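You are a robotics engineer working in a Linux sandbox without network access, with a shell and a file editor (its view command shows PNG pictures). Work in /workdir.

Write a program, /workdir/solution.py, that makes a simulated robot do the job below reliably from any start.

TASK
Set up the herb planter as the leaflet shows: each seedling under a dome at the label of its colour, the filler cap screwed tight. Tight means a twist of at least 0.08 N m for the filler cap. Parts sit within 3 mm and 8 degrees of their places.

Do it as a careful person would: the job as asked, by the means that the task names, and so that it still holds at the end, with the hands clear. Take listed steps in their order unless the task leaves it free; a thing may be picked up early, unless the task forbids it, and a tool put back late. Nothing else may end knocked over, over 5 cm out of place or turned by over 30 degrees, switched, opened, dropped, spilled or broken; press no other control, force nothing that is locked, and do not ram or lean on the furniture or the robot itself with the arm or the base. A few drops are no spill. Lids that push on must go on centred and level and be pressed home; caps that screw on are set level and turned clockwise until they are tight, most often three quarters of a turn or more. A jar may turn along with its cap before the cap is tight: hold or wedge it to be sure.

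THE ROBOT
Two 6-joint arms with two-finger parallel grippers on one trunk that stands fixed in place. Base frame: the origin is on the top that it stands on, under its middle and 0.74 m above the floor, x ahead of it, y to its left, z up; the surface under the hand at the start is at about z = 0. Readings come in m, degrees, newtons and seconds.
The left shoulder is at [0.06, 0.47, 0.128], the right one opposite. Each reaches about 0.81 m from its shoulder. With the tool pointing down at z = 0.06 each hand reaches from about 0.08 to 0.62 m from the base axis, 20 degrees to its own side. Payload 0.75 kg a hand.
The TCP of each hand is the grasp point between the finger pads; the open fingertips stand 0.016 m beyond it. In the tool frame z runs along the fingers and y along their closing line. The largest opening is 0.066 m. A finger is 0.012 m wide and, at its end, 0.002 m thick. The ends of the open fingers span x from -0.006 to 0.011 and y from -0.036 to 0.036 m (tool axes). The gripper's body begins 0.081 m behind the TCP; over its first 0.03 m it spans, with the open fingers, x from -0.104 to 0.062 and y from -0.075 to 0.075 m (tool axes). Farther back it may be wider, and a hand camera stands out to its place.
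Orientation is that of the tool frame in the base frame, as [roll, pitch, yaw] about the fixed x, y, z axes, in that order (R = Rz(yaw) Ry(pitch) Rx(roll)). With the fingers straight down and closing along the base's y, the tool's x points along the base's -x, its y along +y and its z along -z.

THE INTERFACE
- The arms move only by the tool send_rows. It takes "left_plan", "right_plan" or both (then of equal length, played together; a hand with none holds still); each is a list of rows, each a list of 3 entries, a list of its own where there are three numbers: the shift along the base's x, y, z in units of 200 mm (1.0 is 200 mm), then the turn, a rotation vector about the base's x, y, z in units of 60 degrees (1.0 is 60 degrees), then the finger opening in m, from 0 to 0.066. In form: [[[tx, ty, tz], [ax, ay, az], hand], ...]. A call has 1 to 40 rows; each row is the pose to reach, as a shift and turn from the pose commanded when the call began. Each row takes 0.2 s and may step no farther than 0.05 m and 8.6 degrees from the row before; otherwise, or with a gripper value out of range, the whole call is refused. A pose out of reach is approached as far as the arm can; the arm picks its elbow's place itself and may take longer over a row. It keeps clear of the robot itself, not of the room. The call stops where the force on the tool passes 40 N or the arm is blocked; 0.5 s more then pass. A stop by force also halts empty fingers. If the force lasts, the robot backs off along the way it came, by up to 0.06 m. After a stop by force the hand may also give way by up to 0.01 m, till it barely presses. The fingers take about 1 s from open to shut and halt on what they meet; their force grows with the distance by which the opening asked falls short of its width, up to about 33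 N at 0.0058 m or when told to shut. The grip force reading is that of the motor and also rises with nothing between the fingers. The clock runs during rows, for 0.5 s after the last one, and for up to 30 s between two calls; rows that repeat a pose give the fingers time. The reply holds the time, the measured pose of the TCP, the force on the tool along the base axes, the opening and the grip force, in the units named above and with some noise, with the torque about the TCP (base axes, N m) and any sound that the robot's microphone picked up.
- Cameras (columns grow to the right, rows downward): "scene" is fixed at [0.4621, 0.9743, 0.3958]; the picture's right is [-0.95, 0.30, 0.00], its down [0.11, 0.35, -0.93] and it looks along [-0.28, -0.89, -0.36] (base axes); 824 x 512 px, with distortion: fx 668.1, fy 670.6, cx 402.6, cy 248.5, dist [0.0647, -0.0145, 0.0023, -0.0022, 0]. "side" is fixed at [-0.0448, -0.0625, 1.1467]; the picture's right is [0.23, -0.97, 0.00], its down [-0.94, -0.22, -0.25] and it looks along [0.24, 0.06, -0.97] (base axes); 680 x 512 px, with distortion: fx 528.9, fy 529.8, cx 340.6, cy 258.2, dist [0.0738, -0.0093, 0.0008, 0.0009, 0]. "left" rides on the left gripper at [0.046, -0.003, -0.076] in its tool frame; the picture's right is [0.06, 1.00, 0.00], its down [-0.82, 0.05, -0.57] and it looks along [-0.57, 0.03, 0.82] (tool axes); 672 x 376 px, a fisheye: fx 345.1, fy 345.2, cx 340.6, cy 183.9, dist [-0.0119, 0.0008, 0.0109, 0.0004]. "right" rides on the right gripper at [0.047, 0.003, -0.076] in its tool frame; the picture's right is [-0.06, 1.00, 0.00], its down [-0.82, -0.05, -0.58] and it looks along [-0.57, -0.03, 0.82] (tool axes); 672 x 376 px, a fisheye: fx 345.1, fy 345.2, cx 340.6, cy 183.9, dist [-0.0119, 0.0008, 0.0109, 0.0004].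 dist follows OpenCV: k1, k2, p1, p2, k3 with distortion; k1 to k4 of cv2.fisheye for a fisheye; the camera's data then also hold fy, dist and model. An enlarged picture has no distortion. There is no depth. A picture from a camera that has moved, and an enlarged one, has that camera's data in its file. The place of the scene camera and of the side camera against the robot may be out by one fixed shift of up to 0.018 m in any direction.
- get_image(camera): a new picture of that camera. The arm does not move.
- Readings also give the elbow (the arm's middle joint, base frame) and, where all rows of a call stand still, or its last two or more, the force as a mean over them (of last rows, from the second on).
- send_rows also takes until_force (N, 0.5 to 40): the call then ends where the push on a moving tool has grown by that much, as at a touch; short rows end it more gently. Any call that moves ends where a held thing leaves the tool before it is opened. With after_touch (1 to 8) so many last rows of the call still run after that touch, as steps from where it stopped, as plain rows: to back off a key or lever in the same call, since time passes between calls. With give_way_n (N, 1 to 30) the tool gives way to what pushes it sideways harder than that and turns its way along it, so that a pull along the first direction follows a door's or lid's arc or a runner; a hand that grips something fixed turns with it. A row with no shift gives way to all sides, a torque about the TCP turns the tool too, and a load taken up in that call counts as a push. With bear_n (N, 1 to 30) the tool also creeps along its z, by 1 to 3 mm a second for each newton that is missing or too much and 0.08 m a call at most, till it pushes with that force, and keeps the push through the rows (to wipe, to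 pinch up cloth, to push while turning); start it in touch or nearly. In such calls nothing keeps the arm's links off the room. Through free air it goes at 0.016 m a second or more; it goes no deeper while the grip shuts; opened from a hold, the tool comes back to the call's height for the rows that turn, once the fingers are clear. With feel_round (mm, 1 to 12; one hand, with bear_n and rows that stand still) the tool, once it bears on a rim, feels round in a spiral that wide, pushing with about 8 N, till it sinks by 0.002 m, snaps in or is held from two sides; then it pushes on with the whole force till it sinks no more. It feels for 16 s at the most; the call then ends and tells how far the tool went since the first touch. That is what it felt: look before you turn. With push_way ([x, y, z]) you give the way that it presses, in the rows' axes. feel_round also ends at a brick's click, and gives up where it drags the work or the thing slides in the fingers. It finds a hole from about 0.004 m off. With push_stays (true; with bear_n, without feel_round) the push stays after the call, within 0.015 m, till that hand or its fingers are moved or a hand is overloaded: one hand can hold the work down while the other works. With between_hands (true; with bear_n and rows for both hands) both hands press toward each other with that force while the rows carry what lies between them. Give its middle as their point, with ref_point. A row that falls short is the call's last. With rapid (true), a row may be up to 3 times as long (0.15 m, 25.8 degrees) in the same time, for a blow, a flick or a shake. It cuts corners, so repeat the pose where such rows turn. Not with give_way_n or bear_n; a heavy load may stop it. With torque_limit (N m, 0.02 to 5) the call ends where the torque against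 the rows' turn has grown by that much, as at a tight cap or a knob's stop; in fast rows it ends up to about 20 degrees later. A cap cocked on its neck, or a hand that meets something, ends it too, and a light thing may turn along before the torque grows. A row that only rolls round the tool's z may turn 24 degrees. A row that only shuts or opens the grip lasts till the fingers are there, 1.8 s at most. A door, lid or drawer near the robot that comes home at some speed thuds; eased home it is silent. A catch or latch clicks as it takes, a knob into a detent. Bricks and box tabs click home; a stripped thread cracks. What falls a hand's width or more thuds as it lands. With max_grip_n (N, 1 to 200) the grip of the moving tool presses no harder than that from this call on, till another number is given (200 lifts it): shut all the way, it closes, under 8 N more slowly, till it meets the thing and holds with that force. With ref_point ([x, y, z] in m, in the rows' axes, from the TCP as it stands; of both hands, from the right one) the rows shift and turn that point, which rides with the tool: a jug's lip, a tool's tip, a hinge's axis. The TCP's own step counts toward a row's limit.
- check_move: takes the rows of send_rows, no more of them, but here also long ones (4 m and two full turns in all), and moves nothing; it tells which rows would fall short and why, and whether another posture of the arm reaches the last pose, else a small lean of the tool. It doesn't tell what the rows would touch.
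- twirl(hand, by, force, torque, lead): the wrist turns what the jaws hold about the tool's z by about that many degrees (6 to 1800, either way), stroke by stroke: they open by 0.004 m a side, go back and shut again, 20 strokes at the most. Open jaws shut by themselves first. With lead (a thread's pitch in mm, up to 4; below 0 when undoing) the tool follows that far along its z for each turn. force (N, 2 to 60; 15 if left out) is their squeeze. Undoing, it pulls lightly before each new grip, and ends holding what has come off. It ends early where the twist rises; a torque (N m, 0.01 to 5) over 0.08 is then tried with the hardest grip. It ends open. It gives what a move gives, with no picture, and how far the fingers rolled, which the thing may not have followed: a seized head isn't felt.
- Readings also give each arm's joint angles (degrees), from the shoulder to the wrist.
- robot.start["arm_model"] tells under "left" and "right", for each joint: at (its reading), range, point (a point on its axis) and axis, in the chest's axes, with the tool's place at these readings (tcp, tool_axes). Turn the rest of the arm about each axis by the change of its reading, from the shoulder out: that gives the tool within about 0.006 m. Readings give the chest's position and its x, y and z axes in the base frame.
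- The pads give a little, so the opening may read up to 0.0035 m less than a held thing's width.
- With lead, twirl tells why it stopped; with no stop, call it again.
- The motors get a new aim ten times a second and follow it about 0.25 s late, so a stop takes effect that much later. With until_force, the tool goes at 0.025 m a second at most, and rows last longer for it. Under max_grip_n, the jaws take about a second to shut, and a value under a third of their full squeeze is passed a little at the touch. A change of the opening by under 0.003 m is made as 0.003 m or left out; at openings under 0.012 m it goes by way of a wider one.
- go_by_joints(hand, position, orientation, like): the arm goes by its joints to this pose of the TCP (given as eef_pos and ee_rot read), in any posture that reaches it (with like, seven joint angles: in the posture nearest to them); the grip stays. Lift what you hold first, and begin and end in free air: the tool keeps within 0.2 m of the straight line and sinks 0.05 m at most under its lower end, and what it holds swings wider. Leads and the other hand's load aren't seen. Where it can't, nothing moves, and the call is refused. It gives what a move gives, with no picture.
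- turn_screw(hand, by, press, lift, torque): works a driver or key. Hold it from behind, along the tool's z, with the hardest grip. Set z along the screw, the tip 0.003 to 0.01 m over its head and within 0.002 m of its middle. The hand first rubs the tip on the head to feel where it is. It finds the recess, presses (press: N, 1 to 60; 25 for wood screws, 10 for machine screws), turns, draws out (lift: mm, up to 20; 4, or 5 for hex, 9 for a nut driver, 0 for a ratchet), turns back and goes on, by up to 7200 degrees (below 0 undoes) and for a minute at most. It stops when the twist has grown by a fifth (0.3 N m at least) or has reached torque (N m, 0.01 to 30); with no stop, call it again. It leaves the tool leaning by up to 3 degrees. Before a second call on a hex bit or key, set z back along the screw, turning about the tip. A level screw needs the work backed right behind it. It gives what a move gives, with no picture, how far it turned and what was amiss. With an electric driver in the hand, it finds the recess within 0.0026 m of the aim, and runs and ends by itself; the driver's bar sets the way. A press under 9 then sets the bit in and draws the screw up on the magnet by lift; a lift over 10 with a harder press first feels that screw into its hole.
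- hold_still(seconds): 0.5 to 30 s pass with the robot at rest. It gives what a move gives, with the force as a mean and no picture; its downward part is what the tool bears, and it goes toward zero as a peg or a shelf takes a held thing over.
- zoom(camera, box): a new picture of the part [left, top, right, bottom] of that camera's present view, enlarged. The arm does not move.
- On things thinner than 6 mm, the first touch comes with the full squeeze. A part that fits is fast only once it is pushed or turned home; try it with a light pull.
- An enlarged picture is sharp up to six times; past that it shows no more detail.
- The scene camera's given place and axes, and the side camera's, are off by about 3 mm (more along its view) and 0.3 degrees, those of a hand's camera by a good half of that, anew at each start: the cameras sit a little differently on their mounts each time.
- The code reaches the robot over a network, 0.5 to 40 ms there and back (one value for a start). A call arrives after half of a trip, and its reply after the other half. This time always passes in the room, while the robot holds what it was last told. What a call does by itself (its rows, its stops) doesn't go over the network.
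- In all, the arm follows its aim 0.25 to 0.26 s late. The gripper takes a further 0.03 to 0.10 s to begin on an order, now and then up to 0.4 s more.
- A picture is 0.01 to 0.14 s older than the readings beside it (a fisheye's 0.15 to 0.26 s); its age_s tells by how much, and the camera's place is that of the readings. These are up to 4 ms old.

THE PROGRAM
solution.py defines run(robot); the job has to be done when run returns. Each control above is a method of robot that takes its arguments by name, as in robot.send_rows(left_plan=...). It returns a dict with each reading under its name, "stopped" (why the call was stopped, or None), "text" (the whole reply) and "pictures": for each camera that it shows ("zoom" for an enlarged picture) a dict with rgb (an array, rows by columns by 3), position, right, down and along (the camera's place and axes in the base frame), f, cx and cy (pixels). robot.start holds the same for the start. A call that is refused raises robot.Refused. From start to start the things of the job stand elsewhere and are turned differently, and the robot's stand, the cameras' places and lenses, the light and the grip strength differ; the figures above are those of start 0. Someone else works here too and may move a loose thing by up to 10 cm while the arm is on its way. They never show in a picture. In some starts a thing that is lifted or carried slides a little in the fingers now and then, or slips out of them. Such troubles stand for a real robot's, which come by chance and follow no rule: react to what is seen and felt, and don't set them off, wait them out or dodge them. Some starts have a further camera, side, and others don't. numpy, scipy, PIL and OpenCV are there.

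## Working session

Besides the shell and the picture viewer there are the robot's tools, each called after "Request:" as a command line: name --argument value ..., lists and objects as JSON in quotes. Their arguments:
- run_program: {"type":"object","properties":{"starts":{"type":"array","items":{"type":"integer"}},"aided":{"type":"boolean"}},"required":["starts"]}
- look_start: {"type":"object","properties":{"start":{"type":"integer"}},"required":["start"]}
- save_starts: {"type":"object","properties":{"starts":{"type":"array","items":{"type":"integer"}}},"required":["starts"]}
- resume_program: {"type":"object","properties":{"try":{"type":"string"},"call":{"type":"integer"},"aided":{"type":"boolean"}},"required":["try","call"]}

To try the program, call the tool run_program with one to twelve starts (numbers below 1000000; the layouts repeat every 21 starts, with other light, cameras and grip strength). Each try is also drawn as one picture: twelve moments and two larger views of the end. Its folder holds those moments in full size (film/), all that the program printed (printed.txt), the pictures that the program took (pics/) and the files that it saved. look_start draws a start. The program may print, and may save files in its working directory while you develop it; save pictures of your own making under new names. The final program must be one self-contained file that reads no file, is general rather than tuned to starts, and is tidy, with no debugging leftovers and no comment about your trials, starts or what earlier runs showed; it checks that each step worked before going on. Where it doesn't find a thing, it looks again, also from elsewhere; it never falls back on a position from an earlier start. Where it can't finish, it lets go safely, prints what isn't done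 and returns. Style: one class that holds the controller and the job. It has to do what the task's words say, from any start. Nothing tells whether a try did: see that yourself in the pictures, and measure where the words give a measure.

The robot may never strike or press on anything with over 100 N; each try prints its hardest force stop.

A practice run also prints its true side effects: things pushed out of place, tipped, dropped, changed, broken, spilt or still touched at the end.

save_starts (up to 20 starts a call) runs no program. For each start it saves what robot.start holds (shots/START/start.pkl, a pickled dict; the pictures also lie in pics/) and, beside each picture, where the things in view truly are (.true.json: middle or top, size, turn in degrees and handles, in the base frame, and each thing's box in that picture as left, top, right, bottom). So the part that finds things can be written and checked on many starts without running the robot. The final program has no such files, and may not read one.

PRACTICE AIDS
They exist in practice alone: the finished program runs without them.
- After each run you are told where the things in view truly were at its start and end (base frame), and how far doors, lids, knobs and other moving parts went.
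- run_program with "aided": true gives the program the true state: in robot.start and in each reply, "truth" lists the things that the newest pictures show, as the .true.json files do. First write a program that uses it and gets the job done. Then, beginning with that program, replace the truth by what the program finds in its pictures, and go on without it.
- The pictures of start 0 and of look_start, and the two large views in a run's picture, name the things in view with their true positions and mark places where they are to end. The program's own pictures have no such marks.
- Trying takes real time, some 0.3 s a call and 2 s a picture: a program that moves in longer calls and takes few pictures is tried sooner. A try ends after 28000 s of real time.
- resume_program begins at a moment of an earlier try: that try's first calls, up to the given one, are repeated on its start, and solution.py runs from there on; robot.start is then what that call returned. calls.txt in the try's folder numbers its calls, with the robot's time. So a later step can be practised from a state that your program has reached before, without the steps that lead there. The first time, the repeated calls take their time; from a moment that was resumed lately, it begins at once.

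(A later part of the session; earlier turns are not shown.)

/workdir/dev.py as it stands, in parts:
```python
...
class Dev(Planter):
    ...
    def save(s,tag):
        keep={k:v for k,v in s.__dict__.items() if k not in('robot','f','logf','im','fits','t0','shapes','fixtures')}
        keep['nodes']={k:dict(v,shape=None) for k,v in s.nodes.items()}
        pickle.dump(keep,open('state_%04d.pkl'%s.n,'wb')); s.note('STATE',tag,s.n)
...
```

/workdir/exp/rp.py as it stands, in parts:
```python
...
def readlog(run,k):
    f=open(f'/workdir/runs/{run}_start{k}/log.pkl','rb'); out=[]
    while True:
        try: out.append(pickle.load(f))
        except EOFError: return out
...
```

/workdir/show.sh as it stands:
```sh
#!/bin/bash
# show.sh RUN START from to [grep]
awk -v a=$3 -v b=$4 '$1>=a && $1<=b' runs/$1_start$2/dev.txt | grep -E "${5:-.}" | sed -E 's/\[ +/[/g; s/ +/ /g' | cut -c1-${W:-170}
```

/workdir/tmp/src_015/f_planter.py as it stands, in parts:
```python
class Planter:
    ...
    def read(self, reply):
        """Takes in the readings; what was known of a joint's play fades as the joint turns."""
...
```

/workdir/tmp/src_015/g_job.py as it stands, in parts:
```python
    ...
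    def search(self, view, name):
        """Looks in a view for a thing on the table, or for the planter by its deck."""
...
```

```bash
cd /workdir && W=1300 python3 exp/ev.py 015 51 53 56 58 59 61
```

```text
== 51 45 MISSING ['dome 3', 'sleeve', 'post'] | 50 FOUND dome 3 [243 -492 -0] err [-1 -1 -0] tilt 0.0/0 | 183 SABOTAGE cup 1 [194 250 104] tilt 26 | 185 DROPPED cup 1 [194 249 104] | 191 !cup 1 lost | 194 !left arm was stopped: out of reach x3 | 200 !cup 1 lost | 205 !left arm was stopped: out of reach x4 | 214 !cup 1 lost x2 | 224 !left arm was stopped: out of reach x4 | 227 FAILED cup | 283 !left arm was stopped: out of reach | 290 !tank lost | 300 !cup 1 lost | 320 !tank lost | 321 DROPPED green [146 379 2] | 336 FOUND fallen green [151 372 14] err [1 -1 1] tilt 81.2/82 | 347 !left arm was stopped: out of reach | 356 !tank lost x8 | 492 FAILED green [0.149, 0.356, 0.077] 37 | 536 SABOTAGE yellow [301 154 99] tilt 15 | 538 DROPPED yellow [301 154 100] | 547 FOUND fallen yellow [227 137 14] err [0 0 0] tilt 82.8/82 | 547 !no way to bring yellow to its place | 552 !cup 1 lost | 554 !no way to bring yellow to its place x12 | 554 FAILED yellow [0.257, 0.112, 0.019] 82 | 591 !tank lost x11 | 759 FAILED dome [0.2, 0.404, 0.105] 21
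== 53 45 MISSING ['cup 3', 'sleeve', 'post'] | 61 FOUND cup 3 [164 130 -0] err [-1 2 -0] tilt 0.0/0 | 150 WIGGLE cap 0.9000 | 151 !right row 12 (right hand): force on tool passed its limit at 40 N  | 154 !right row 37 (right hand): force on tool passed its limit at 40 N  | 156 !right row 29 (right hand): held thing left tool | 157 DROPPED cap [318 129 133] | 166 !cap lost x2 | 184 !tank lost | 242 !tank cannot be found x10 | 254 FAILED cap [0.276, 0.443, 0.286] 62 | 254 !tank cannot be found x14 | 268 FAILED cup [0.199, 0.278, 0.024] 0 | 268 !tank cannot be found x14 | 282 FAILED cup [0.213, 0.484, 0.024] 0 | 282 !tank cannot be found x14 | 296 FAILED cup [0.166, 0.128, 0.024] 0 | 296 !tank cannot be found x14 | 310 FAILED green [0.294, 0.235, 0.04] 0 | 310 !tank cannot be found x14 | 324 FAILED purple [0.322, 0.515, 0.019] 82 | 324 !tank cannot be found x14 | 338 FAILED yellow [0.374, 0.316, 0.044] 0 | 338 !tank cannot be found x14 | 352 FAILED dome [0.108, -0.202, 0.035] 0 | 352 !tank cannot be found x14 | 366 FAILED dome [0.26, -0.214, 0.035] 0 | 366 !tank cannot be found x14 | 380 FAILED dome [0.279, -0.422, 0.035] 0 | 380 !tank cannot be found x14 | 394 FAILED post [0.486, -0.341, 0.084] 0 | 394 !tank cannot be found x14 | 408 FAILED hood [0.467, 0.384, 0.015] 0 | 416 !left row 3 
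== 56 44 MISSING ['dome 3', 'sleeve', 'post'] | 49 FOUND dome 3 [285 -473 -0] err [2 2 -0] tilt 0.0/0 | 69 SABOTAGE float [103 -287 128] tilt 17 | 71 DROPPED float [103 -287 128] | 80 FOUND fallen float [103 -286 14] err [-1 -0 0] tilt 96.5/97 | 80 !no way to bring float to its place x13 | 80 FAILED float [0.087, -0.326, 0.009] 97 | 110 !cap lost | 112 FOUND cap [387 -334 -0] err [-0 2 -0] tilt 0.0/0 | 297 !left row 4 (left hand): force on tool passed its limit at 40 N  | 302 !left row 3 (left hand): force on tool passed its limit at 40 N  | 326 SABOTAGE yellow [182 64 101] tilt 25 | 328 DROPPED yellow [183 64 100] | 364 SABOTAGE dome 1 [254 -291 85] tilt 18 | 366 DROPPED dome 1 [254 -292 86] | 375 FOUND fallen dome 1 [11 -299 30] err [-0 -5 1] tilt 90.1/90 | 379 !right arm was stopped: out of reach | 448 SABOTAGE post [395 -420 76] tilt 17 | 450 DROPPED post [395 -420 77] | 459 FOUND fallen post [532 -422 18] err [-1 -5 8] tilt 89.7/90 | 467 !post is not in grip x2 | 485 !right row 5 (right hand): force on tool passed its limit at 41 N  | 486 !no way to bring post to its place x10 | 486 FAILED post [0.455, -0.399, 0.01] 90 | 486 !no way to bring hood to its place x14 | 486 FAILED hood [0.544, 0.302, 0.015] 0
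== 58 44 MISSING ['dome 3', 'sleeve', 'post'] | 49 FOUND dome 3 [234 -438 -0] err [17 -0 -0] tilt 0.0/0 | 113 WIGGLE deck 0.9000 | 215 SABOTAGE cup 2 [92 113 87] tilt 15 | 217 DROPPED cup 2 [92 112 88] | 226 FOUND fallen cup 2 [73 107 17] err [16 1 0] tilt 72.1/72 | 258 SABOTAGE cup 3 [301 150 73] tilt 17 | 260 DROPPED cup 3 [301 150 73] | 283 WIGGLE cup 3 0.9000 | 394 SABOTAGE dome 1 [342 -387 101] tilt 23 | 396 DROPPED dome 1 [342 -385 102] | 402 !dome 1 lost | 415 !fingers met something at dome 1 | 419 !dome 1 lost | 421 !no way to bring dome 1 to its place x11 | 421 FAILED dome [0.419, -0.387, 0.029] 137 | 431 SABOTAGE dome 2 [234 -270 93] tilt 25 | 433 DROPPED dome 2 [234 -270 93] | 442 FOUND fallen dome 2 [216 -298 0] err [12 4 -0] tilt 0.2/0 | 520 !left row 9 (left hand): held thing left tool | 521 DROPPED hood [552 265 44] | 563 SABOTAGE hood [138 67 89] tilt 23 | 565 DROPPED hood [138 68 88] | 577 FOUND fallen hood [175 81 0] err [7 3 0] tilt 0.2/0 | 618 !hood lost | 673 !hood cannot be found x10 | 673 FAILED hood [0.246, -0.071, 0.045] 37
== 59 45 MISSING ['purple', 'dome 3', 'sleeve', 'post'] | 50 FOUND dome 3 [284 -479 -0] err [3 0 -0] tilt 0.0/0 | 78 FOUND purple [302 477 0] err [0 1 0] tilt 0.0/0 | 211 SABOTAGE cup 1 [236 373 71] tilt 27 | 213 DROPPED cup 1 [236 373 71] | 222 FOUND fallen cup 1 [249 418 17] err [1 0 1] tilt 72.2/72 | 330 SABOTAGE yellow [197 12 133] tilt 21 | 332 DROPPED yellow [197 11 133] | 342 FOUND fallen yellow [53 2 14] err [3 0 1] tilt 81.0/82 | 377 WIGGLE yellow 0.9000 | 378 WIGGLE yellow 1.8000 | 436 SABOTAGE dome 3 [312 -442 77] tilt 23 | 438 DROPPED dome 3 [312 -442 77] | 529 WIGGLE hood 0.9000
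== 61 44 MISSING ['dome 3', 'sleeve', 'post'] | 49 FOUND dome 3 [284 -435 -0] err [2 2 -0] tilt 0.0/0 | 121 !cap lost | 123 FOUND cap [400 -272 -0] err [1 3 -0] tilt 0.0/0 | 132 SABOTAGE cap [230 -72 129] tilt 17 | 134 DROPPED cap [230 -71 129] | 135 !no place to look from x5 | 180 !cap cannot be found x12 | 180 FAILED cap [0.198, -0.075, 0.016] 180 | 190 SABOTAGE cup 1 [283 329 78] tilt 14 | 192 DROPPED cup 1 [284 329 78] | 397 SABOTAGE post [410 -381 98] tilt 16 | 399 DROPPED post [410 -381 99] | 408 FOUND fallen post [229 -395 8] err [0 -0 6] tilt 86.7/90
```

```bash
cd /workdir && W=175 ./show.sh 015 53 122 157 "PLAN|OVER|lower|WIGGLE|REPLY|cap |grip|steer|travel|doubt|deck " | cut -c1-190
```

```text
 122 358 457 steer right touch miss [0.54 0.41 -0.58] rot [0.22 -0.07 0.12] z 119.6
 122 358 457 lower deck 0.0187 0.0192
 123 360 459 steer right touch miss [0.20 2.82 0.34] rot [-0.11 0.23 0.20] z 112.4
 123 360 459 lower deck 0.0115 0.0112
 124 361 461 steer right touch miss [0.09 1.67 -1.21] rot [0.04 -0.07 0.10] z 105.1
 124 361 461 lower deck 0.0043 0.0054
 125 362 463 steer right touch miss [-0.12 0.42 -3.14] rot [0.11 -0.26 0.19] z 97.9
 125 362 463 lower deck -0.0030 0.0001
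 126 364 464 grip right 0.0460 width 45.6
 127 366 465 steer right free miss [0.96 0.77 1.56] rot [-0.30 0.39 0.16] z 147.1
 128 368 466 grip right 0.0660 width 65.7
 129 368 470 deck True sh 0.91 len 281 shown 0.36 chi 0.1 d [0.13 0.07 -0.42] [-0.10 -0.06 0.03] err [-1.80 1.73 2.98] tilt 0.0/0 yaw 0.3
 129 368 470 DONE deck [0.13 0.01 -0.06] [-0.05 0.02 0.10] {'name': 'planter deck', 'centre': [0.287, 0.013, 0.085], 'size': [0.3, 0.13, 0.042], 'yaw': -90.0, 'tilt': 0, 'foot
 129 368 470 STATE before cap 129
 129 368 472 PLAN cap right lean 30 cost 2.0 None
 131 381 480 travel left miss [-0.23 0.16 -0.19 0.19 0.01 -0.02] q [-7.30 -24.86 100.79 -1.14 102.52 -7.55]
 133 393 488 travel right miss [0.24 0.16 0.18 -0.10 -0.16 0.15] q [35.18 17.25 107.24 1.85 86.02 6.23]
 134 393 490 cap True sh 0.96 len 68 shown 1.00 chi 0.5 d [-0.01 -0.36 0.12] [0.02 0.01 0.00] err [-0.74 1.00 -0.03] tilt 0.0/0
 135 395 492 steer right free miss [0.08 -0.55 0.92] rot [-0.06 0.16 0.07] z 35.7
 136 395 494 cap True sh 0.96 len 81 shown 1.00 chi 0.7 d [0.28 0.08 0.10] [0.06 0.03 -0.00] err [-0.66 0.98 -0.03] tilt 0.0/0
 137 397 496 steer right touch miss [0.03 -0.20 -0.07] rot [-0.08 0.14 0.05] z 18.7
 138 400 498 grip right 0.0000 width 33.2
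 139 402 500 steer right free miss [0.56 0.31 1.42] rot [-0.03 -0.40 -0.02] z 48.9
 141 416 515 travel right miss [0.01 0.29 -0.10 -0.02 0.19 -0.00] q [70.35 50.06 34.52 -14.06 69.12 -151.66]
 142 416 517 deck True sh 0.93 len 101 shown 0.11 chi 1.8 d [0.91 0.15 -0.31] [-0.00 -0.21 0.04] err [-1.76 1.35 3.13] tilt 0.0/0 yaw 0.3
 142 416 519 cap True sh 0.87 len 86 shown 1.00 chi 0.9 d [-0.70 0.54 0.17] [-0.25 -0.08 -0.00] err [-2.15 2.30 0.14] tilt 0.3/0
 143 419 522 steer right free miss [1.29 -0.20 0.42] rot [0.01 0.15 0.09] z 116.2
 144 419 524 deck True sh 0.97 len 83 shown 0.09 chi 0.6 d [-0.04 -0.14 -0.23] [0.09 -0.10 0.05] err [-2.21 1.56 3.12] tilt 0.0/0 yaw 0.3
 144 419 526 cap True sh 0.87 len 86 shown 1.00 chi 1.5 d [0.17 -0.14 -0.13] [0.16 0.23 0.00] err [-2.32 1.72 0.15] tilt 0.0/0
 144 419 526 doubt deck cap 0.42
 145 421 528 steer right free miss [-0.48 0.53 1.58] rot [0.16 0.13 0.12] z 110.2
 146 422 529 steer right free miss [0.80 -0.14 -1.24] rot [-0.13 -0.17 0.12] z 110.2
 147 424 531 steer right free miss [0.60 0.90 -3.92] rot [0.01 0.04 -0.13] z 110.2
 148 425 532 steer right free miss [-0.80 -0.19 -3.52] rot [0.08 -0.37 0.12] z 110.2
 149 426 534 steer right free miss [0.32 -0.25 1.09] rot [-0.08 0.13 -0.14] z 110.2
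 149 426 534 OVER cap deck [-0.24 -0.37 7.89 -0.19 0.01 -0.08] err [-2.45 1.99 0.28] tilt 0.2/0 | err [-2.37 1.51 3.10] tilt 0.0/0 yaw 0.3
 150 428 535 steer right touch miss [-0.60 -2.45 -3.84] rot [-0.26 -0.67 -0.15] z 104.2
 150 428 535 lower cap 0.0030 0.0070
 150 428 535 WIGGLE cap 0.9000
 151 431 539 REPLY stopped in row 12 (right hand): the force on the tool passed its limit at 40 N (the readings are from after the stop); the commanded pose is now the measure
 152 433 542 REPLY None ['stops so far: 1, the hardest at 40 N']
 152 433 542 grip right 0.0000 width 33.2
 153 435 545 REPLY None ['stops so far: 1, the hardest at 40 N']
 153 435 545 steer right touch miss [0.17 -0.16 1.71] rot [0.16 0.31 0.10] z 142.2
 154 443 554 REPLY stopped in row 37 (right hand): the force on the tool passed its limit at 40 N (the readings are from after the stop); the commanded pose is now the measure
 155 446 556 REPLY None ['stops so far: 2, the hardest at 40 N']
 155 446 556 grip right 0.0000 width 33.5
 156 452 565 REPLY stopped in row 29 (right hand): the held thing left the tool; the commanded pose is now the measured one ['stops so far: 2, the hardest at 40 N', 'stopped i
 157 454 566 REPLY None ['stops so far: 2, the hardest at 40 N']
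 157 454 566 grip right 0.0000 width 0.0
 157 454 566 DROPPED cap [318.95 129.95 133.93]
```

```bash
cd /workdir && cat > exp/raw.py <<'EOF'
import sys
exec(open('/workdir/exp/rp.py').read())
run,k,a,b,h=sys.argv[1:6]; log=readlog(run,k); np.set_printoptions(precision=1)
for r in log:
    if int(a)<=r['n']<=int(b):
        if h+'_eef_pos' in r and r['control']=='send_rows':
            print(r['n'],'t%.0f'%r['t'],[x[0] for x in r['args'] if 'plan' in x],len(list(r['args'].values())[0]),'p',np.array(r[h+'_eef_pos'])*1e3,'F',np.array(r[h+'_contact_force']),'q',np.array(r[h+'_joint angles'])[[0,1,3,4,5,6]].round(),'w%.1f'%(r[h+'_grip_width']*1e3),str(r['stopped'] or '')[:30])
        elif 'truth' in r and len(sys.argv)>6: print(r['n'],[(t['name'],t['centre'],t['yaw'],t['tilt']) for t in r['truth'] if any(w in t['name'] for w in sys.argv[6:])])
EOF
python3 exp/raw.py 015 53 141 168 right cap deck | cut -c1-200; python3 exp/raw.py 015 56 292 304 left | cut -c1-200; W=150 ./show.sh 015 56 280 304 "PLAN|OVER|lower|travel|TROUBLE"
```

```text
141 t416 ['r'] 28 p [322.9 131.6 129.3] F [ -7.3 -24.2  -8.4] q [  70.   50.   34.  -14.   69. -152.] w33.2 
142 [('planter deck', [0.287, 0.013, 0.085], -90.0, 0), ('filler cap', [0.328, 0.14, 0.124], -17.0, 0)]
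143 t419 ['r'] 6 p [321.  130.1 110.5] F [ 7.2 19.2  2.9] q [  71.   49.   40.  -15.   65. -150.] w33.2 
144 [('planter deck', [0.287, 0.013, 0.085], -90.0, 0), ('filler cap', [0.326, 0.139, 0.105], -17.0, 0)]
145 t421 ['r'] 4 p [322.7 129.5 103.2] F [ 4.1 13.3  2.9] q [  70.   49.   41.  -15.   64. -150.] w33.2 
146 t422 ['r'] 4 p [321.4 130.2 106. ] F [ 2.5  5.7 -2.4] q [  70.   49.   42.  -15.   64. -150.] w33.2 
147 t424 ['r'] 4 p [321.6 129.2 108.7] F [3.1 8.6 3. ] q [  70.   49.   41.  -15.   64. -150.] w33.2 
148 t425 ['r'] 4 p [323.  130.3 108.3] F [-0.9 -1.7  1.6] q [  70.   49.   41.  -15.   64. -150.] w33.2 
149 t426 ['r'] 4 p [321.9 130.3 103.7] F [-1.8 -5.7  0.2] q [  70.   49.   41.  -15.   64. -150.] w33.2 
150 t428 ['r'] 4 p [322.8 132.5 102.6] F [ 3.6 14.4  2.2] q [  70.   49.   42.  -15.   63. -150.] w33.2 
151 t431 ['r'] 24 p [321.5 130.   96.8] F [ -7.1 -22.   -7.5] q [  70.   49.   43.  -15.   62. -150.] w33.2 stopped in row 12 (right hand)
152 t433 ['r'] 9 p [321.8 130.4  96.8] F [ 6.3 17.   2.9] q [  70.   49.   43.  -15.   62. -150.] w33.2 
153 t435 ['r'] 8 p [321.6 131.2 135.2] F [-3.  -9.  -4.3] q [  70.   50.   33.  -14.   71. -152.] w33.2 
154 t443 ['r'] 40 p [307.2  89.  209.5] F [0.  0.3 0.8] q [ 68.  36.  44.  -5.  73. -56.] w33.5 stopped in row 37 (right hand)
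155 t446 ['r'] 9 p [307.2  89.1 211.6] F [ 4.4 11.   5.3] q [ 68.  36.  44.  -6.  73. -57.] w33.5 
156 t452 ['r'] 29 p [322.5 117.3 147.9] F [ -7.4 -17.2  -7.7] q [64. 48. 33.  7. 74. 84.] w7.1 stopped in row 29 (right hand)
157 t454 ['r'] 9 p [322.  118.1 147.6] F [ 6.3 12.7  0.2] q [64. 48. 33.  7. 74. 84.] w0.0 
158 t456 ['r'] 4 p [322.3 118.9 147.3] F [14.7 28.6  6.5] q [64. 48. 33.  7. 74. 83.] w20.1 
159 t465 ['r'] 40 p [ 323.4 -403.5  308.4] F [11.9  4.4  8.8] q [ 13. -16.  92.   1. 102.  16.] w20.1 
160 t468 ['r'] 13 p [ 282.4 -441.5  305.8] F [9.4 2.2 8.5] q [  7. -23.  98.   0. 106.   8.] w20.1 
161 t475 ['l'] 30 p [ 281.6 -441.7  305.3] F [6.7 1.6 3.9] q [  7. -23.  98.   0. 106.   8.] w20.1 
162 [('planter deck', [0.297, 0.011, 0.101], -82.0, 6), ('filler cap', [0.32, 0.141, 0.092], 125.0, 6)]
163 t485 ['l'] 40 p [ 280.8 -442.2  304.7] F [5.6 1.1 3.1] q [  7. -23.  98.   0. 106.   8.] w20.1 
164 t486 ['l'] 4 p [ 280.7 -442.2  304.7] F [5.2 0.5 3.9] q [  7. -23.  98.   0. 106.   8.] w20.1 
165 [('planter deck', [0.297, 0.011, 0.101], -82.0, 6), ('filler cap', [0.32, 0.141, 0.092], 125.0, 6)]
166 [('planter deck', [0.297, 0.011, 0.101], -82.0, 6), ('filler cap', [0.32, 0.141, 0.092], 125.0, 6)]
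167 t493 ['l'] 26 p [ 280.4 -442.3  304.7] F [4.4 0.4 2.2] q [  7. -24.  98.   0. 106.   8.] w20.1 
168 [('planter deck', [0.297, 0.011, 0.101], -82.0, 6), ('filler cap', [0.32, 0.141, 0.092], 125.0, 6)]
292 t866 ['l'] 9 p [244.6 201.   56.7] F [-0.6  0.1  0.8] q [ 52.  20. 101.   5.  85.   6.] w36.2 
293 t868 ['l'] 11 p [243.8 201.5 113.1] F [ 0.  -0.8 -4.4] q [52. 15. 96.  5. 95.  7.] w36.2 
294 t877 ['l'] 40 p [261.4  15.9 255.1] F [ -8.7  22.  -12.1] q [ 67.  22.  55.  -2.  92. -98.] w36.2 
295 t884 ['l'] 31 p [ 243.8 -170.8  174.8] F [-6.2 25.4 -9.1] q [  76.   49.   28.   -7.   70. -164.] w36.2 
297 t886 ['l'] 10 p [ 245.4 -170.3  166.6] F [-6.8 23.4 -7.6] q [  76.   49.   30.   -7.   69. -164.] w36.2 stopped in row 4 (left hand): 
298 t888 ['l'] 9 p [ 244.9 -169.   151.4] F [-1.3  1.1  1.6] q [  76.   49.   33.   -7.   67. -164.] w36.2 stopped in row 3 (left hand): 
299 t889 ['l'] 9 p [ 244.3 -167.5  136.2] F [-0.6  5.4 -0.7] q [  76.   49.   35.   -7.   66. -164.] w36.2 stopped in row 3 (left hand): 
300 t891 ['l'] 9 p [ 243.7 -166.5  121.7] F [  6.  -25.4  -0.5] q [  76.   49.   38.   -7.   64. -163.] w36.2 
301 t894 ['l'] 8 p [ 242.7 -164.2  159.3] F [ 2.6 -9.   1.5] q [  76.   50.   28.   -6.   72. -165.] w36.2 
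302 t896 ['l'] 40 p [ 241.9 -160.5  161. ] F [-7.2 31.7 -7.3] q [  76.   49.   30.   -6.   72. -165.] w36.2 stopped in row 3 (left hand): 
303 t898 ['l'] 9 p [ 241.9 -160.9  160.6] F [-4.9 17.8 -6.6] q [  76.   49.   30.   -6.   72. -165.] w36.2 
304 t900 ['l'] 8 p [ 240.2 -154.9  199.6] F [  3.  -12.8   5.2] q [  76.   51.   19.   -6.   81. -166.] w36.2 
 283 832 1418 PLAN yellow left lean 30 cost 2.1 None
 285 846 1427 travel right miss [0.13 0.21 0.07 0.13 -0.04 0.27] q [5.29 -24.09 99.91 2.90 104.81 8.04]
 287 858 1436 travel left miss [-0.13 -0.24 0.41 -0.07 0.03 -0.21] q [-52.22 15.55 96.25 -5.21 94.39 -6.43]
 295 884 1460 travel left miss [0.04 0.22 0.31 -0.14 -0.16 0.09] q [-76.02 49.29 28.41 7.24 69.92 163.62]
 297 886 1466 TROUBLE the left arm was stopped: stopped in row 4 (left hand): the force on the tool passed its limit at 40 N (the readings are from af
 302 896 1483 TROUBLE the left arm was stopped: stopped in row 3 (left hand): the force on the tool passed its limit at 40 N (the readings are from af
```

```bash
cd /workdir && cat > tmp/fe.py <<'EOF'
exec(open('/workdir/exp/rp.py').read())
import re
rows=[]
for d in sorted(glob.glob('runs/01[25]_start*')):
    run,k=d[5:8],d.split('start')[1]; log=readlog(run,k)
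    for r in log:
        if r['control']=='send_rows':
            h='left' if 'left_plan' in r['args'] else 'right'; q=np.array(r[h+'_joint angles'])
            rows.append((q[3],q[1],np.linalg.norm(r[h+'_contact_force']),'force' in str(r['stopped'])))
rows=np.array(rows); np.save('tmp/fe.npy',rows)
for a in range(20,100,7):
    m=(rows[:,0]>=a)&(rows[:,0]<a+7)
    if m.any(): print(a,m.sum(),'F pct50/90/max',np.percentile(rows[m,2],[50,90,100]).round(),'stops',rows[m,3].sum())
# placements by elbow angle
import collections
c=collections.Counter()
for f in sorted(glob.glob('runs/01[25]_start*/dev.txt')):
    q={}; L=open(f).read().split('\n'); hand=None
    for l in L:
        m=re.search(r'travel (\w+) miss .* q \[(.*)\]',l)
        if m: q[m[1]]=np.array(m[2].split(),float)
        m=re.search(r'PLAN .*?(left|right)',l)
        if m: hand=m[1]
        m=re.search(r'OVER (\S+)',l)
        if m and q[hand][2]<56: c[m[1],int(q[hand][2]//5*5)]+=1
print(sorted(c.items()))
EOF
python3 tmp/fe.py
```

```text
27 33 F pct50/90/max [22. 31. 33.] stops 4.0
34 171 F pct50/90/max [17. 28. 35.] stops 1.0
41 574 F pct50/90/max [14. 26. 32.] stops 2.0
48 838 F pct50/90/max [12. 23. 31.] stops 0.0
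55 548 F pct50/90/max [11. 22. 29.] stops 0.0
62 557 F pct50/90/max [ 8. 18. 30.] stops 0.0
69 595 F pct50/90/max [ 7. 15. 23.] stops 0.0
76 691 F pct50/90/max [ 7. 16. 21.] stops 0.0
83 491 F pct50/90/max [ 6. 15. 20.] stops 0.0
90 573 F pct50/90/max [ 5. 13. 18.] stops 0.0
97 1173 F pct50/90/max [ 5. 12. 17.] stops 0.0
[(('cap', 30), 2), (('cap', 35), 4), (('cap', 40), 5), (('cap', 45), 6), (('cap', 50), 1), (('cap', 55), 1), (('cup', 30), 2), (('cup', 35), 4), (('cup', 40), 10), (('cup', 45), 10), (('deck', 40), 1), (('deck', 55), 2), (('dome', 30), 2), (('dome', 35), 5), (('dome', 40), 6), (('dome', 45), 6), (('dome', 50), 4), (('dome', 55), 1), (('float', 40), 1), (('green', 35), 2), (('green', 50), 3), (('green', 55), 2), (('hood', 30), 3), (('hood', 35), 1), (('hood', 40), 8), (('hood', 45), 2), (('post', 35), 2), (('post', 40), 3), (('post', 45), 4), (('post', 50), 3), (('purple', 35), 2), (('purple', 40), 7), (('purple', 45), 2), (('purple', 55), 1), (('yellow', 25), 1), (('yellow', 35), 2), (('yellow', 40), 5), (('yellow', 45), 5)]
```

```bash
cd /workdir && W=210 ./show.sh 015 51 183 200 "PLAN|REPLY|cup 1|travel|TROUBLE|DROPPED" | cut -c1-260; python3 - <<'EOF'
exec(open('/workdir/exp/rp.py').read())
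for r in readlog('015',51):
    if r['n'] in(194,): print([l for l in r['text'].split('\n') if 'reach' in l or 'joint' in l][:4])
EOF
W=150 ./show.sh 015 51 284 322 "PLAN|tank|deck |cup 1|TROUBLE|DROPPED|look" | head -30
```

```text
 183 524 637 travel left miss [0.13 0.14 -0.14 -0.12 -0.21 0.05] q [-70.19 2.82 104.77 13.58 96.35 -13.04]
 183 524 637 SABOTAGE cup 1 [194.77 250.39 104.13] tilt 26
 184 526 639 REPLY None ['heard: thud']
 184 526 639 TROUBLE sabotage
 185 530 641 DROPPED cup 1 [194.98 249.72 104.88]
 185 530 641 DROPPED to table
 187 536 645 travel left miss [0.01 -0.03 0.00 -0.05 -0.11 -0.13] q [-85.44 -25.54 107.43 7.68 97.92 -86.59]
 188 536 647 cup 1 False sh 0.00 len 0 shown 0.94 chi 0.0 d [0.02 -0.00 0.00] [-0.00 0.00 -0.00] 
 188 536 647 FALLEN? cup 1
 188 536 651 cup 1 False sh 0.53 len 30 shown 0.74 chi 2.5 d [11.35 -5.56 1.92] [-7.07 -15.45 -0.00] 
 189 544 655 travel left miss [0.29 -0.10 0.02 -0.00 -0.01 0.32] q [-59.43 -31.88 117.65 6.31 97.93 -136.04]
 191 544 660 cup 1 False sh 0.26 len 53 shown 0.87 chi 0.5 d [1.31 0.12 -1.30] [-1.39 -7.21 -0.01] 
 191 544 660 TROUBLE the cup 1 is not where it was
 192 548 662 travel left miss [0.08 0.07 -0.08 -0.12 0.01 -0.13] q [-68.51 -33.65 112.65 6.82 104.28 -129.40]
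 193 548 665 cup 1 True sh 0.70 len 46 shown 1.00 chi 2.9 d [-2.73 -12.44 -13.50] [-14.86 2.60 0.01] 
 193 548 666 PLAN cup 1 left lean 15 cost 0.6 None
 194 554 669 REPLY None ["left hand out of reach, approached as far as the arm can: row 21 (row 21: the arm would meet the robot's body; short by 0.004 m and 1.0 degrees)"]
 194 554 669 TROUBLE the left arm was stopped: out of reach
 194 554 671 PLAN cup 1 left lean 7 cost 0.8 None
 195 563 676 REPLY None ["left hand out of reach, approached as far as the arm can: row 40 (row 40: the arm would meet the robot's body; short by 0.004 m and 0.0 degrees)"]
 195 563 676 TROUBLE the left arm was stopped: out of reach
 195 563 677 PLAN cup 1 left lean -15 cost 1.0 None
 197 574 684 REPLY None ["left hand out of reach, approached as far as the arm can: row 9 (row 9: the arm would meet the robot's body; short by 0.008 m and 0.0 degrees)"]
 197 574 684 TROUBLE the left arm was stopped: out of reach
 197 574 685 PLAN cup 1 left lean 7 cost 1.2 None
 199 588 694 travel left miss [-0.02 1.10 -1.16 -0.12 1.24 -0.04] q [-58.82 -25.81 152.59 24.02 67.23 -50.47]
 200 588 696 cup 1 False sh 0.44 len 89 shown 1.00 chi 7.9 d [9.14 1.20 -4.59] [2.75 -12.74 -0.08] 
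 200 588 696 TROUBLE the cup 1 is not where it was
['left_joint angles: [47.8, -26.1, 0.0, 149.1, -16.3, 68.1, 67.1]', "left hand out of reach, approached as far as the arm can: row 21 (row 21: the arm would meet the robot's body; short by 0.004 m and 1.0 degrees)", 'right_joint angles: [8.4, -23.6, 0.0, 99.4, -0.6, 105.1, 7.6]', "left joints allow a turn about the tool's z of: [60.0, 0.0]"]
 287 859 979 look left tcp [200.43 422.99 76.70]
 287 859 979 cup 1 False sh 0.01 len 0 shown 0.34 chi 0.2 d [0.07 0.35 0.06] [-0.20 0.05 0.01] err [32.79 36.03 -29.21] tilt 20.3/180
 287 859 979 cup 1 False sh 0.00 len 0 shown 0.33 chi 0.0 d [0.05 0.17 -0.07] [-0.02 0.00 0.01] err [32.79 36.03 -29.21] tilt 20.3/180
 287 859 980 cup 1 False sh 0.00 len 0 shown 0.32 chi 0.2 d [0.60 1.83 -0.58] [0.34 -0.07 0.07] err [32.79 36.03 -29.21] tilt 20.3/180
 290 872 993 look right tcp [135.50 222.31 143.17]
 290 872 993 cup 1 False sh 0.04 len 2 shown 0.84 chi 0.3 d [0.40 0.82 0.74] [1.11 -0.49 -0.00] err [32.75 36.05 -29.22] tilt 20.3/180
 290 872 993 cup 1 False sh 0.12 len 7 shown 0.78 chi 12.8 d [2.68 7.43 2.48] [8.57 -4.00 -0.01] err [32.75 36.07 -29.23] tilt 20.3/180
 290 872 993 cup 1 False sh 0.04 len 2 shown 0.83 chi 0.4 d [0.47 0.81 0.95] [0.94 -0.52 -0.02] err [32.74 36.07 -29.23] tilt 20.3/180
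 290 872 994 TROUBLE the tank is not where it was
 295 888 1009 look right tcp [145.60 -74.80 277.21]
 295 888 1010 deck True sh 0.92 len 235 shown 0.61 chi 0.4 d [0.53 -0.33 -0.35] [-0.03 0.07 0.00] err [-0.96 -1.40 3.06] tilt 0.1/0 yaw -0.4
 297 894 1017 look right tcp [180.38 187.86 284.21]
 297 894 1017 cup 1 False sh 0.00 len 0 shown 0.83 chi 0.0 d [-0.01 0.02 -0.02] [0.01 0.01 0.00] err [32.73 36.08 -29.23] tilt 20.3/180
 297 894 1017 FALLEN? cup 1
 297 894 1023 cup 1 True sh 0.75 len 38 shown 0.80 chi 0.9 d [4.87 -1.74 -13.06] [-3.26 -5.24 0.00] err [-1.84 6.37 -25.01] tilt 27.1/180
 299 902 1030 look right tcp [197.75 183.04 255.07]
 300 902 1032 look right zoom tcp [197.94 183.16 255.28]
 300 902 1033 cup 1 False sh 0.19 len 33 shown 0.82 chi 4.7 d [1.16 5.57 6.78] [7.79 0.31 -0.02] err [-1.65 6.59 -24.84] tilt 27.1/180
 300 902 1033 TROUBLE the cup 1 is not where it was
 305 922 1052 look right tcp [88.25 164.72 286.30]
 305 922 1053 cup 1 True sh 0.67 len 33 shown 0.82 chi 2.2 d [7.25 -0.29 -1.97] [-0.50 -7.67 -0.01] err [-0.27 7.96 -26.39] tilt 27.1/180
 309 943 1073 look left tcp [154.62 335.33 79.26]
 309 943 1074 cup 1 False sh 0.41 len 29 shown 0.32 chi 2.9 d [-1.50 -5.28 4.33] [-5.64 0.53 0.02] err [1.72 7.96 -26.39] tilt 27.1/179
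 309 943 1074 cup 1 False sh 0.39 len 28 shown 0.32 chi 2.1 d [-1.17 -4.70 4.38] [-4.60 -0.00 0.04] err [1.72 7.96 -26.39] tilt 27.1/179
 309 943 1074 cup 1 False sh 0.39 len 29 shown 0.32 chi 1.4 d [-1.02 -4.22 4.77] [-4.07 -0.28 -0.00] err [1.72 7.96 -26.39] tilt 27.1/179
 312 955 1096 look right tcp [157.81 150.74 165.25]
 312 955 1096 cup 1 True sh 0.64 len 31 shown 0.60 chi 9.5 d [1.31 9.66 7.08] [11.89 -3.34 -0.00] err [0.68 9.10 -18.90] tilt 38.4/180
 313 955 1099 look right zoom tcp [158.46 150.91 165.08]
 313 955 1099 cup 1 False sh 0.21 len 30 shown 0.61 chi 3.3 d [2.06 -1.64 2.68] [-1.57 -3.86 0.01] err [0.69 9.06 -18.78] tilt 38.4/180
 313 955 1099 cup 1 False sh 0.23 len 33 shown 0.61 chi 2.3 d [0.79 -1.91 4.26] [-1.22 -2.50 0.04] err [0.69 9.06 -18.78] tilt 38.4/180
```

```bash
cd /workdir && W=170 ./show.sh 015 58 577 618 "PLAN|OVER|lower|WIGGLE|REPLY|hood |post |travel|doubt|TROUBLE" | sed -E 's/ d \[[^]]*\] \[[^]]*\]//; s/miss \[[^]]*\] q/q/' | head -36; W=150 ./show.sh 015 48 78 95 "PLAN|deck |steer|TROUBLE|travel right"| sed -E 's/ d \[[^]]*\] \[[^]]*\]//; s/miss \[[^]]*\] q/q/' | head -20
```

```text
 577 1567 2526 hood True sh 0.98 len 157 shown 0.87 chi 2.3 err [7.52 3.20 0.36] tilt 0.2/0 yaw 0.1
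 577 1567 2526 FOUND fallen hood [175.96 81.66 0.46] err [7.52 3.20 0.36] tilt 0.2/0 yaw 0.1
 577 1567 2527 PLAN hood right lean 15 cost 0.7 None
 578 1574 2530 travel left q [-9.05 -23.52 99.95 0.95 106.56 -9.36]
 580 1592 2540 travel right q [84.20 46.06 50.54 -15.56 85.03 -88.62]
 581 1592 2543 hood True sh 0.72 len 132 shown 0.52 chi 2.6 err [7.87 3.24 0.43] tilt 0.2/0 yaw 0.1
 583 1594 2547 hood True sh 0.77 len 134 shown 0.44 chi 3.8 err [7.75 3.33 0.35] tilt 0.1/0 yaw 0.1
 589 1616 2566 travel right q [67.83 10.93 66.36 -15.23 100.79 -106.32]
 590 1616 2572 hood True sh 0.74 len 89 shown 0.32 chi 0.1 err [8.78 4.58 -0.06] tilt 0.4/0 yaw 0.4
 591 1625 2578 travel left q [-76.14 -3.94 84.61 13.42 58.51 -19.48]
 592 1625 2581 hood True sh 0.90 len 83 shown 0.42 chi 0.1 err [8.81 4.78 -0.47] tilt 0.3/0 yaw 0.3
 593 1625 2585 hood True sh 0.86 len 118 shown 0.30 chi 7.7 err [9.23 4.98 -0.30] tilt 0.3/0 yaw 0.4
 594 1634 2591 travel left q [-8.88 -23.46 99.90 0.69 106.31 -9.08]
 596 1635 2595 hood True sh 0.69 len 87 shown 0.33 chi 0.8 err [9.31 4.72 -0.13] tilt 0.1/0 yaw 1.0
 596 1635 2595 doubt post hood 9.60
 597 1644 2603 travel left q [-76.24 -5.20 87.88 14.01 56.75 -20.20]
 598 1644 2606 hood True sh 0.86 len 84 shown 0.45 chi 0.1 err [8.84 5.34 -0.31] tilt 0.2/0 yaw 1.0
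 599 1644 2608 post True sh 0.70 len 12 shown 0.06 chi 0.5 err [-96.47 48.66 34.95] tilt 0.0/39 yaw 25.5
 599 1644 2609 hood True sh 0.95 len 131 shown 0.30 chi 9.5 err [8.87 5.37 0.02] tilt 0.2/0 yaw 1.0
 599 1644 2609 doubt post hood 1.72
 601 1657 2619 travel left q [-43.71 26.93 55.77 -52.82 86.57 75.58]
 602 1657 2621 post False sh 0.48 len 22 shown 0.34 chi 4.8 err [-96.84 49.21 34.94] tilt 0.0/39 yaw 25.6
 602 1657 2621 post False sh 0.52 len 25 shown 0.37 chi 17.2 err [-96.84 49.21 34.94] tilt 0.0/39 yaw 25.6
 602 1657 2621 post True sh 0.62 len 27 shown 0.33 chi 7.8 err [-100.75 60.87 34.94] tilt 0.0/39 yaw 27.2
 602 1657 2621 hood True sh 0.66 len 60 shown 0.44 chi 31.5 err [9.44 4.70 8.04] tilt 0.9/0 yaw 0.7
 603 1657 2624 post True sh 0.60 len 56 shown 0.38 chi 7.2 err [-97.32 67.55 34.91] tilt 0.2/39 yaw 26.4
 603 1657 2624 hood False sh 0.39 len 29 shown 0.23 chi 2.9 err [10.12 4.70 7.04] tilt 1.6/0 yaw 0.5
 603 1657 2624 doubt post hood 2.72
 605 1674 2638 travel left q [-101.04 11.12 60.39 42.15 93.30 -64.89]
 606 1674 2640 post False sh 0.52 len 12 shown 0.30 chi 1.9 err [-97.32 67.55 34.91] tilt 0.2/39 yaw 26.4
 606 1674 2640 post True sh 0.59 len 13 shown 0.29 chi 1.1 err [-99.04 65.13 34.90] tilt 0.2/39 yaw 26.9
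 606 1674 2640 hood True sh 0.94 len 91 shown 0.53 chi 11.9 err [10.40 4.39 7.14] tilt 1.6/0 yaw 0.7
 607 1674 2643 post True sh 0.57 len 8 shown 0.07 chi 11.5 err [-98.25 65.73 34.75] tilt 0.3/39 yaw 26.3
 607 1674 2643 hood True sh 0.91 len 98 shown 0.25 chi 3.0 err [9.63 4.72 6.94] tilt 1.3/0 yaw 0.6
 609 1678 2646 OVER hood post [-0.03 -0.09 29.70 -0.01 0.33 0.01] err [10.08 5.11 6.62] tilt 0.4/2 yaw 0.3 | err [-99.07 65.70 34.76] tilt 0.3/39 yaw 26.3
 610 1679 2647 lower hood 0.0210 0.0190
 78 247 315 deck False sh 0.20 len 66 shown 0.92 chi 229.2 err [-2.92 58.83 3.15] tilt 0.1/0 yaw -1.1
 78 247 320 deck True sh 0.88 len 265 shown 0.84 chi 0.1 err [-2.71 -5.63 3.19] tilt 0.0/0 yaw -1.1
 78 247 320 FOUND deck [430.29 -3.62 -0.01] err [-2.71 -5.63 3.19] tilt 0.0/0 yaw -1.1
 78 247 320 PLAN deck right lean 22 cost 1.2 None
 81 269 333 travel right q [42.82 51.65 39.49 18.69 73.65 123.15]
 82 269 337 deck True sh 0.98 len 363 shown 0.41 chi 20.3 err [-2.45 -5.88 3.04] tilt 0.0/0 yaw -1.1
 83 271 340 steer right free miss [0.97 1.86 5.38] rot [-0.37 0.21 -0.48] z 62.3
 84 273 341 steer right free miss [0.74 0.49 2.10] rot [-0.07 0.28 0.25] z 62.3
 85 273 346 deck True sh 0.98 len 310 shown 0.32 chi 60.4 err [-1.31 -4.95 6.15] tilt 0.3/0 yaw -0.9
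 86 275 348 steer right touch miss [0.80 -1.36 -4.61] rot [0.27 -0.47 0.21] z 37.4
 87 276 349 steer right touch miss [-0.10 -0.72 -9.21] rot [0.28 -0.36 0.20] z 37.4
 87 276 349 TROUBLE the fingers met something at the deck
 88 279 350 steer right touch miss [-0.06 -0.14 -3.57] rot [0.13 -0.04 -0.10] z 86.7
 88 279 350 PLAN deck left lean -22 cost 1.5 None
 90 290 357 travel right q [8.07 -23.83 99.60 0.83 102.77 3.95]
 93 301 368 deck True sh 0.97 len 320 shown 0.40 chi 7.8 err [-1.45 -4.96 5.47] tilt 0.2/0 yaw -1.0
 94 303 370 steer left free miss [0.23 1.62 -1.57] rot [0.22 0.16 -0.18] z 67.1
 95 303 374 deck True sh 0.97 len 358 shown 0.42 chi 19.2 err [-1.88 -4.84 4.76] tilt 0.3/0 yaw -0.9
```

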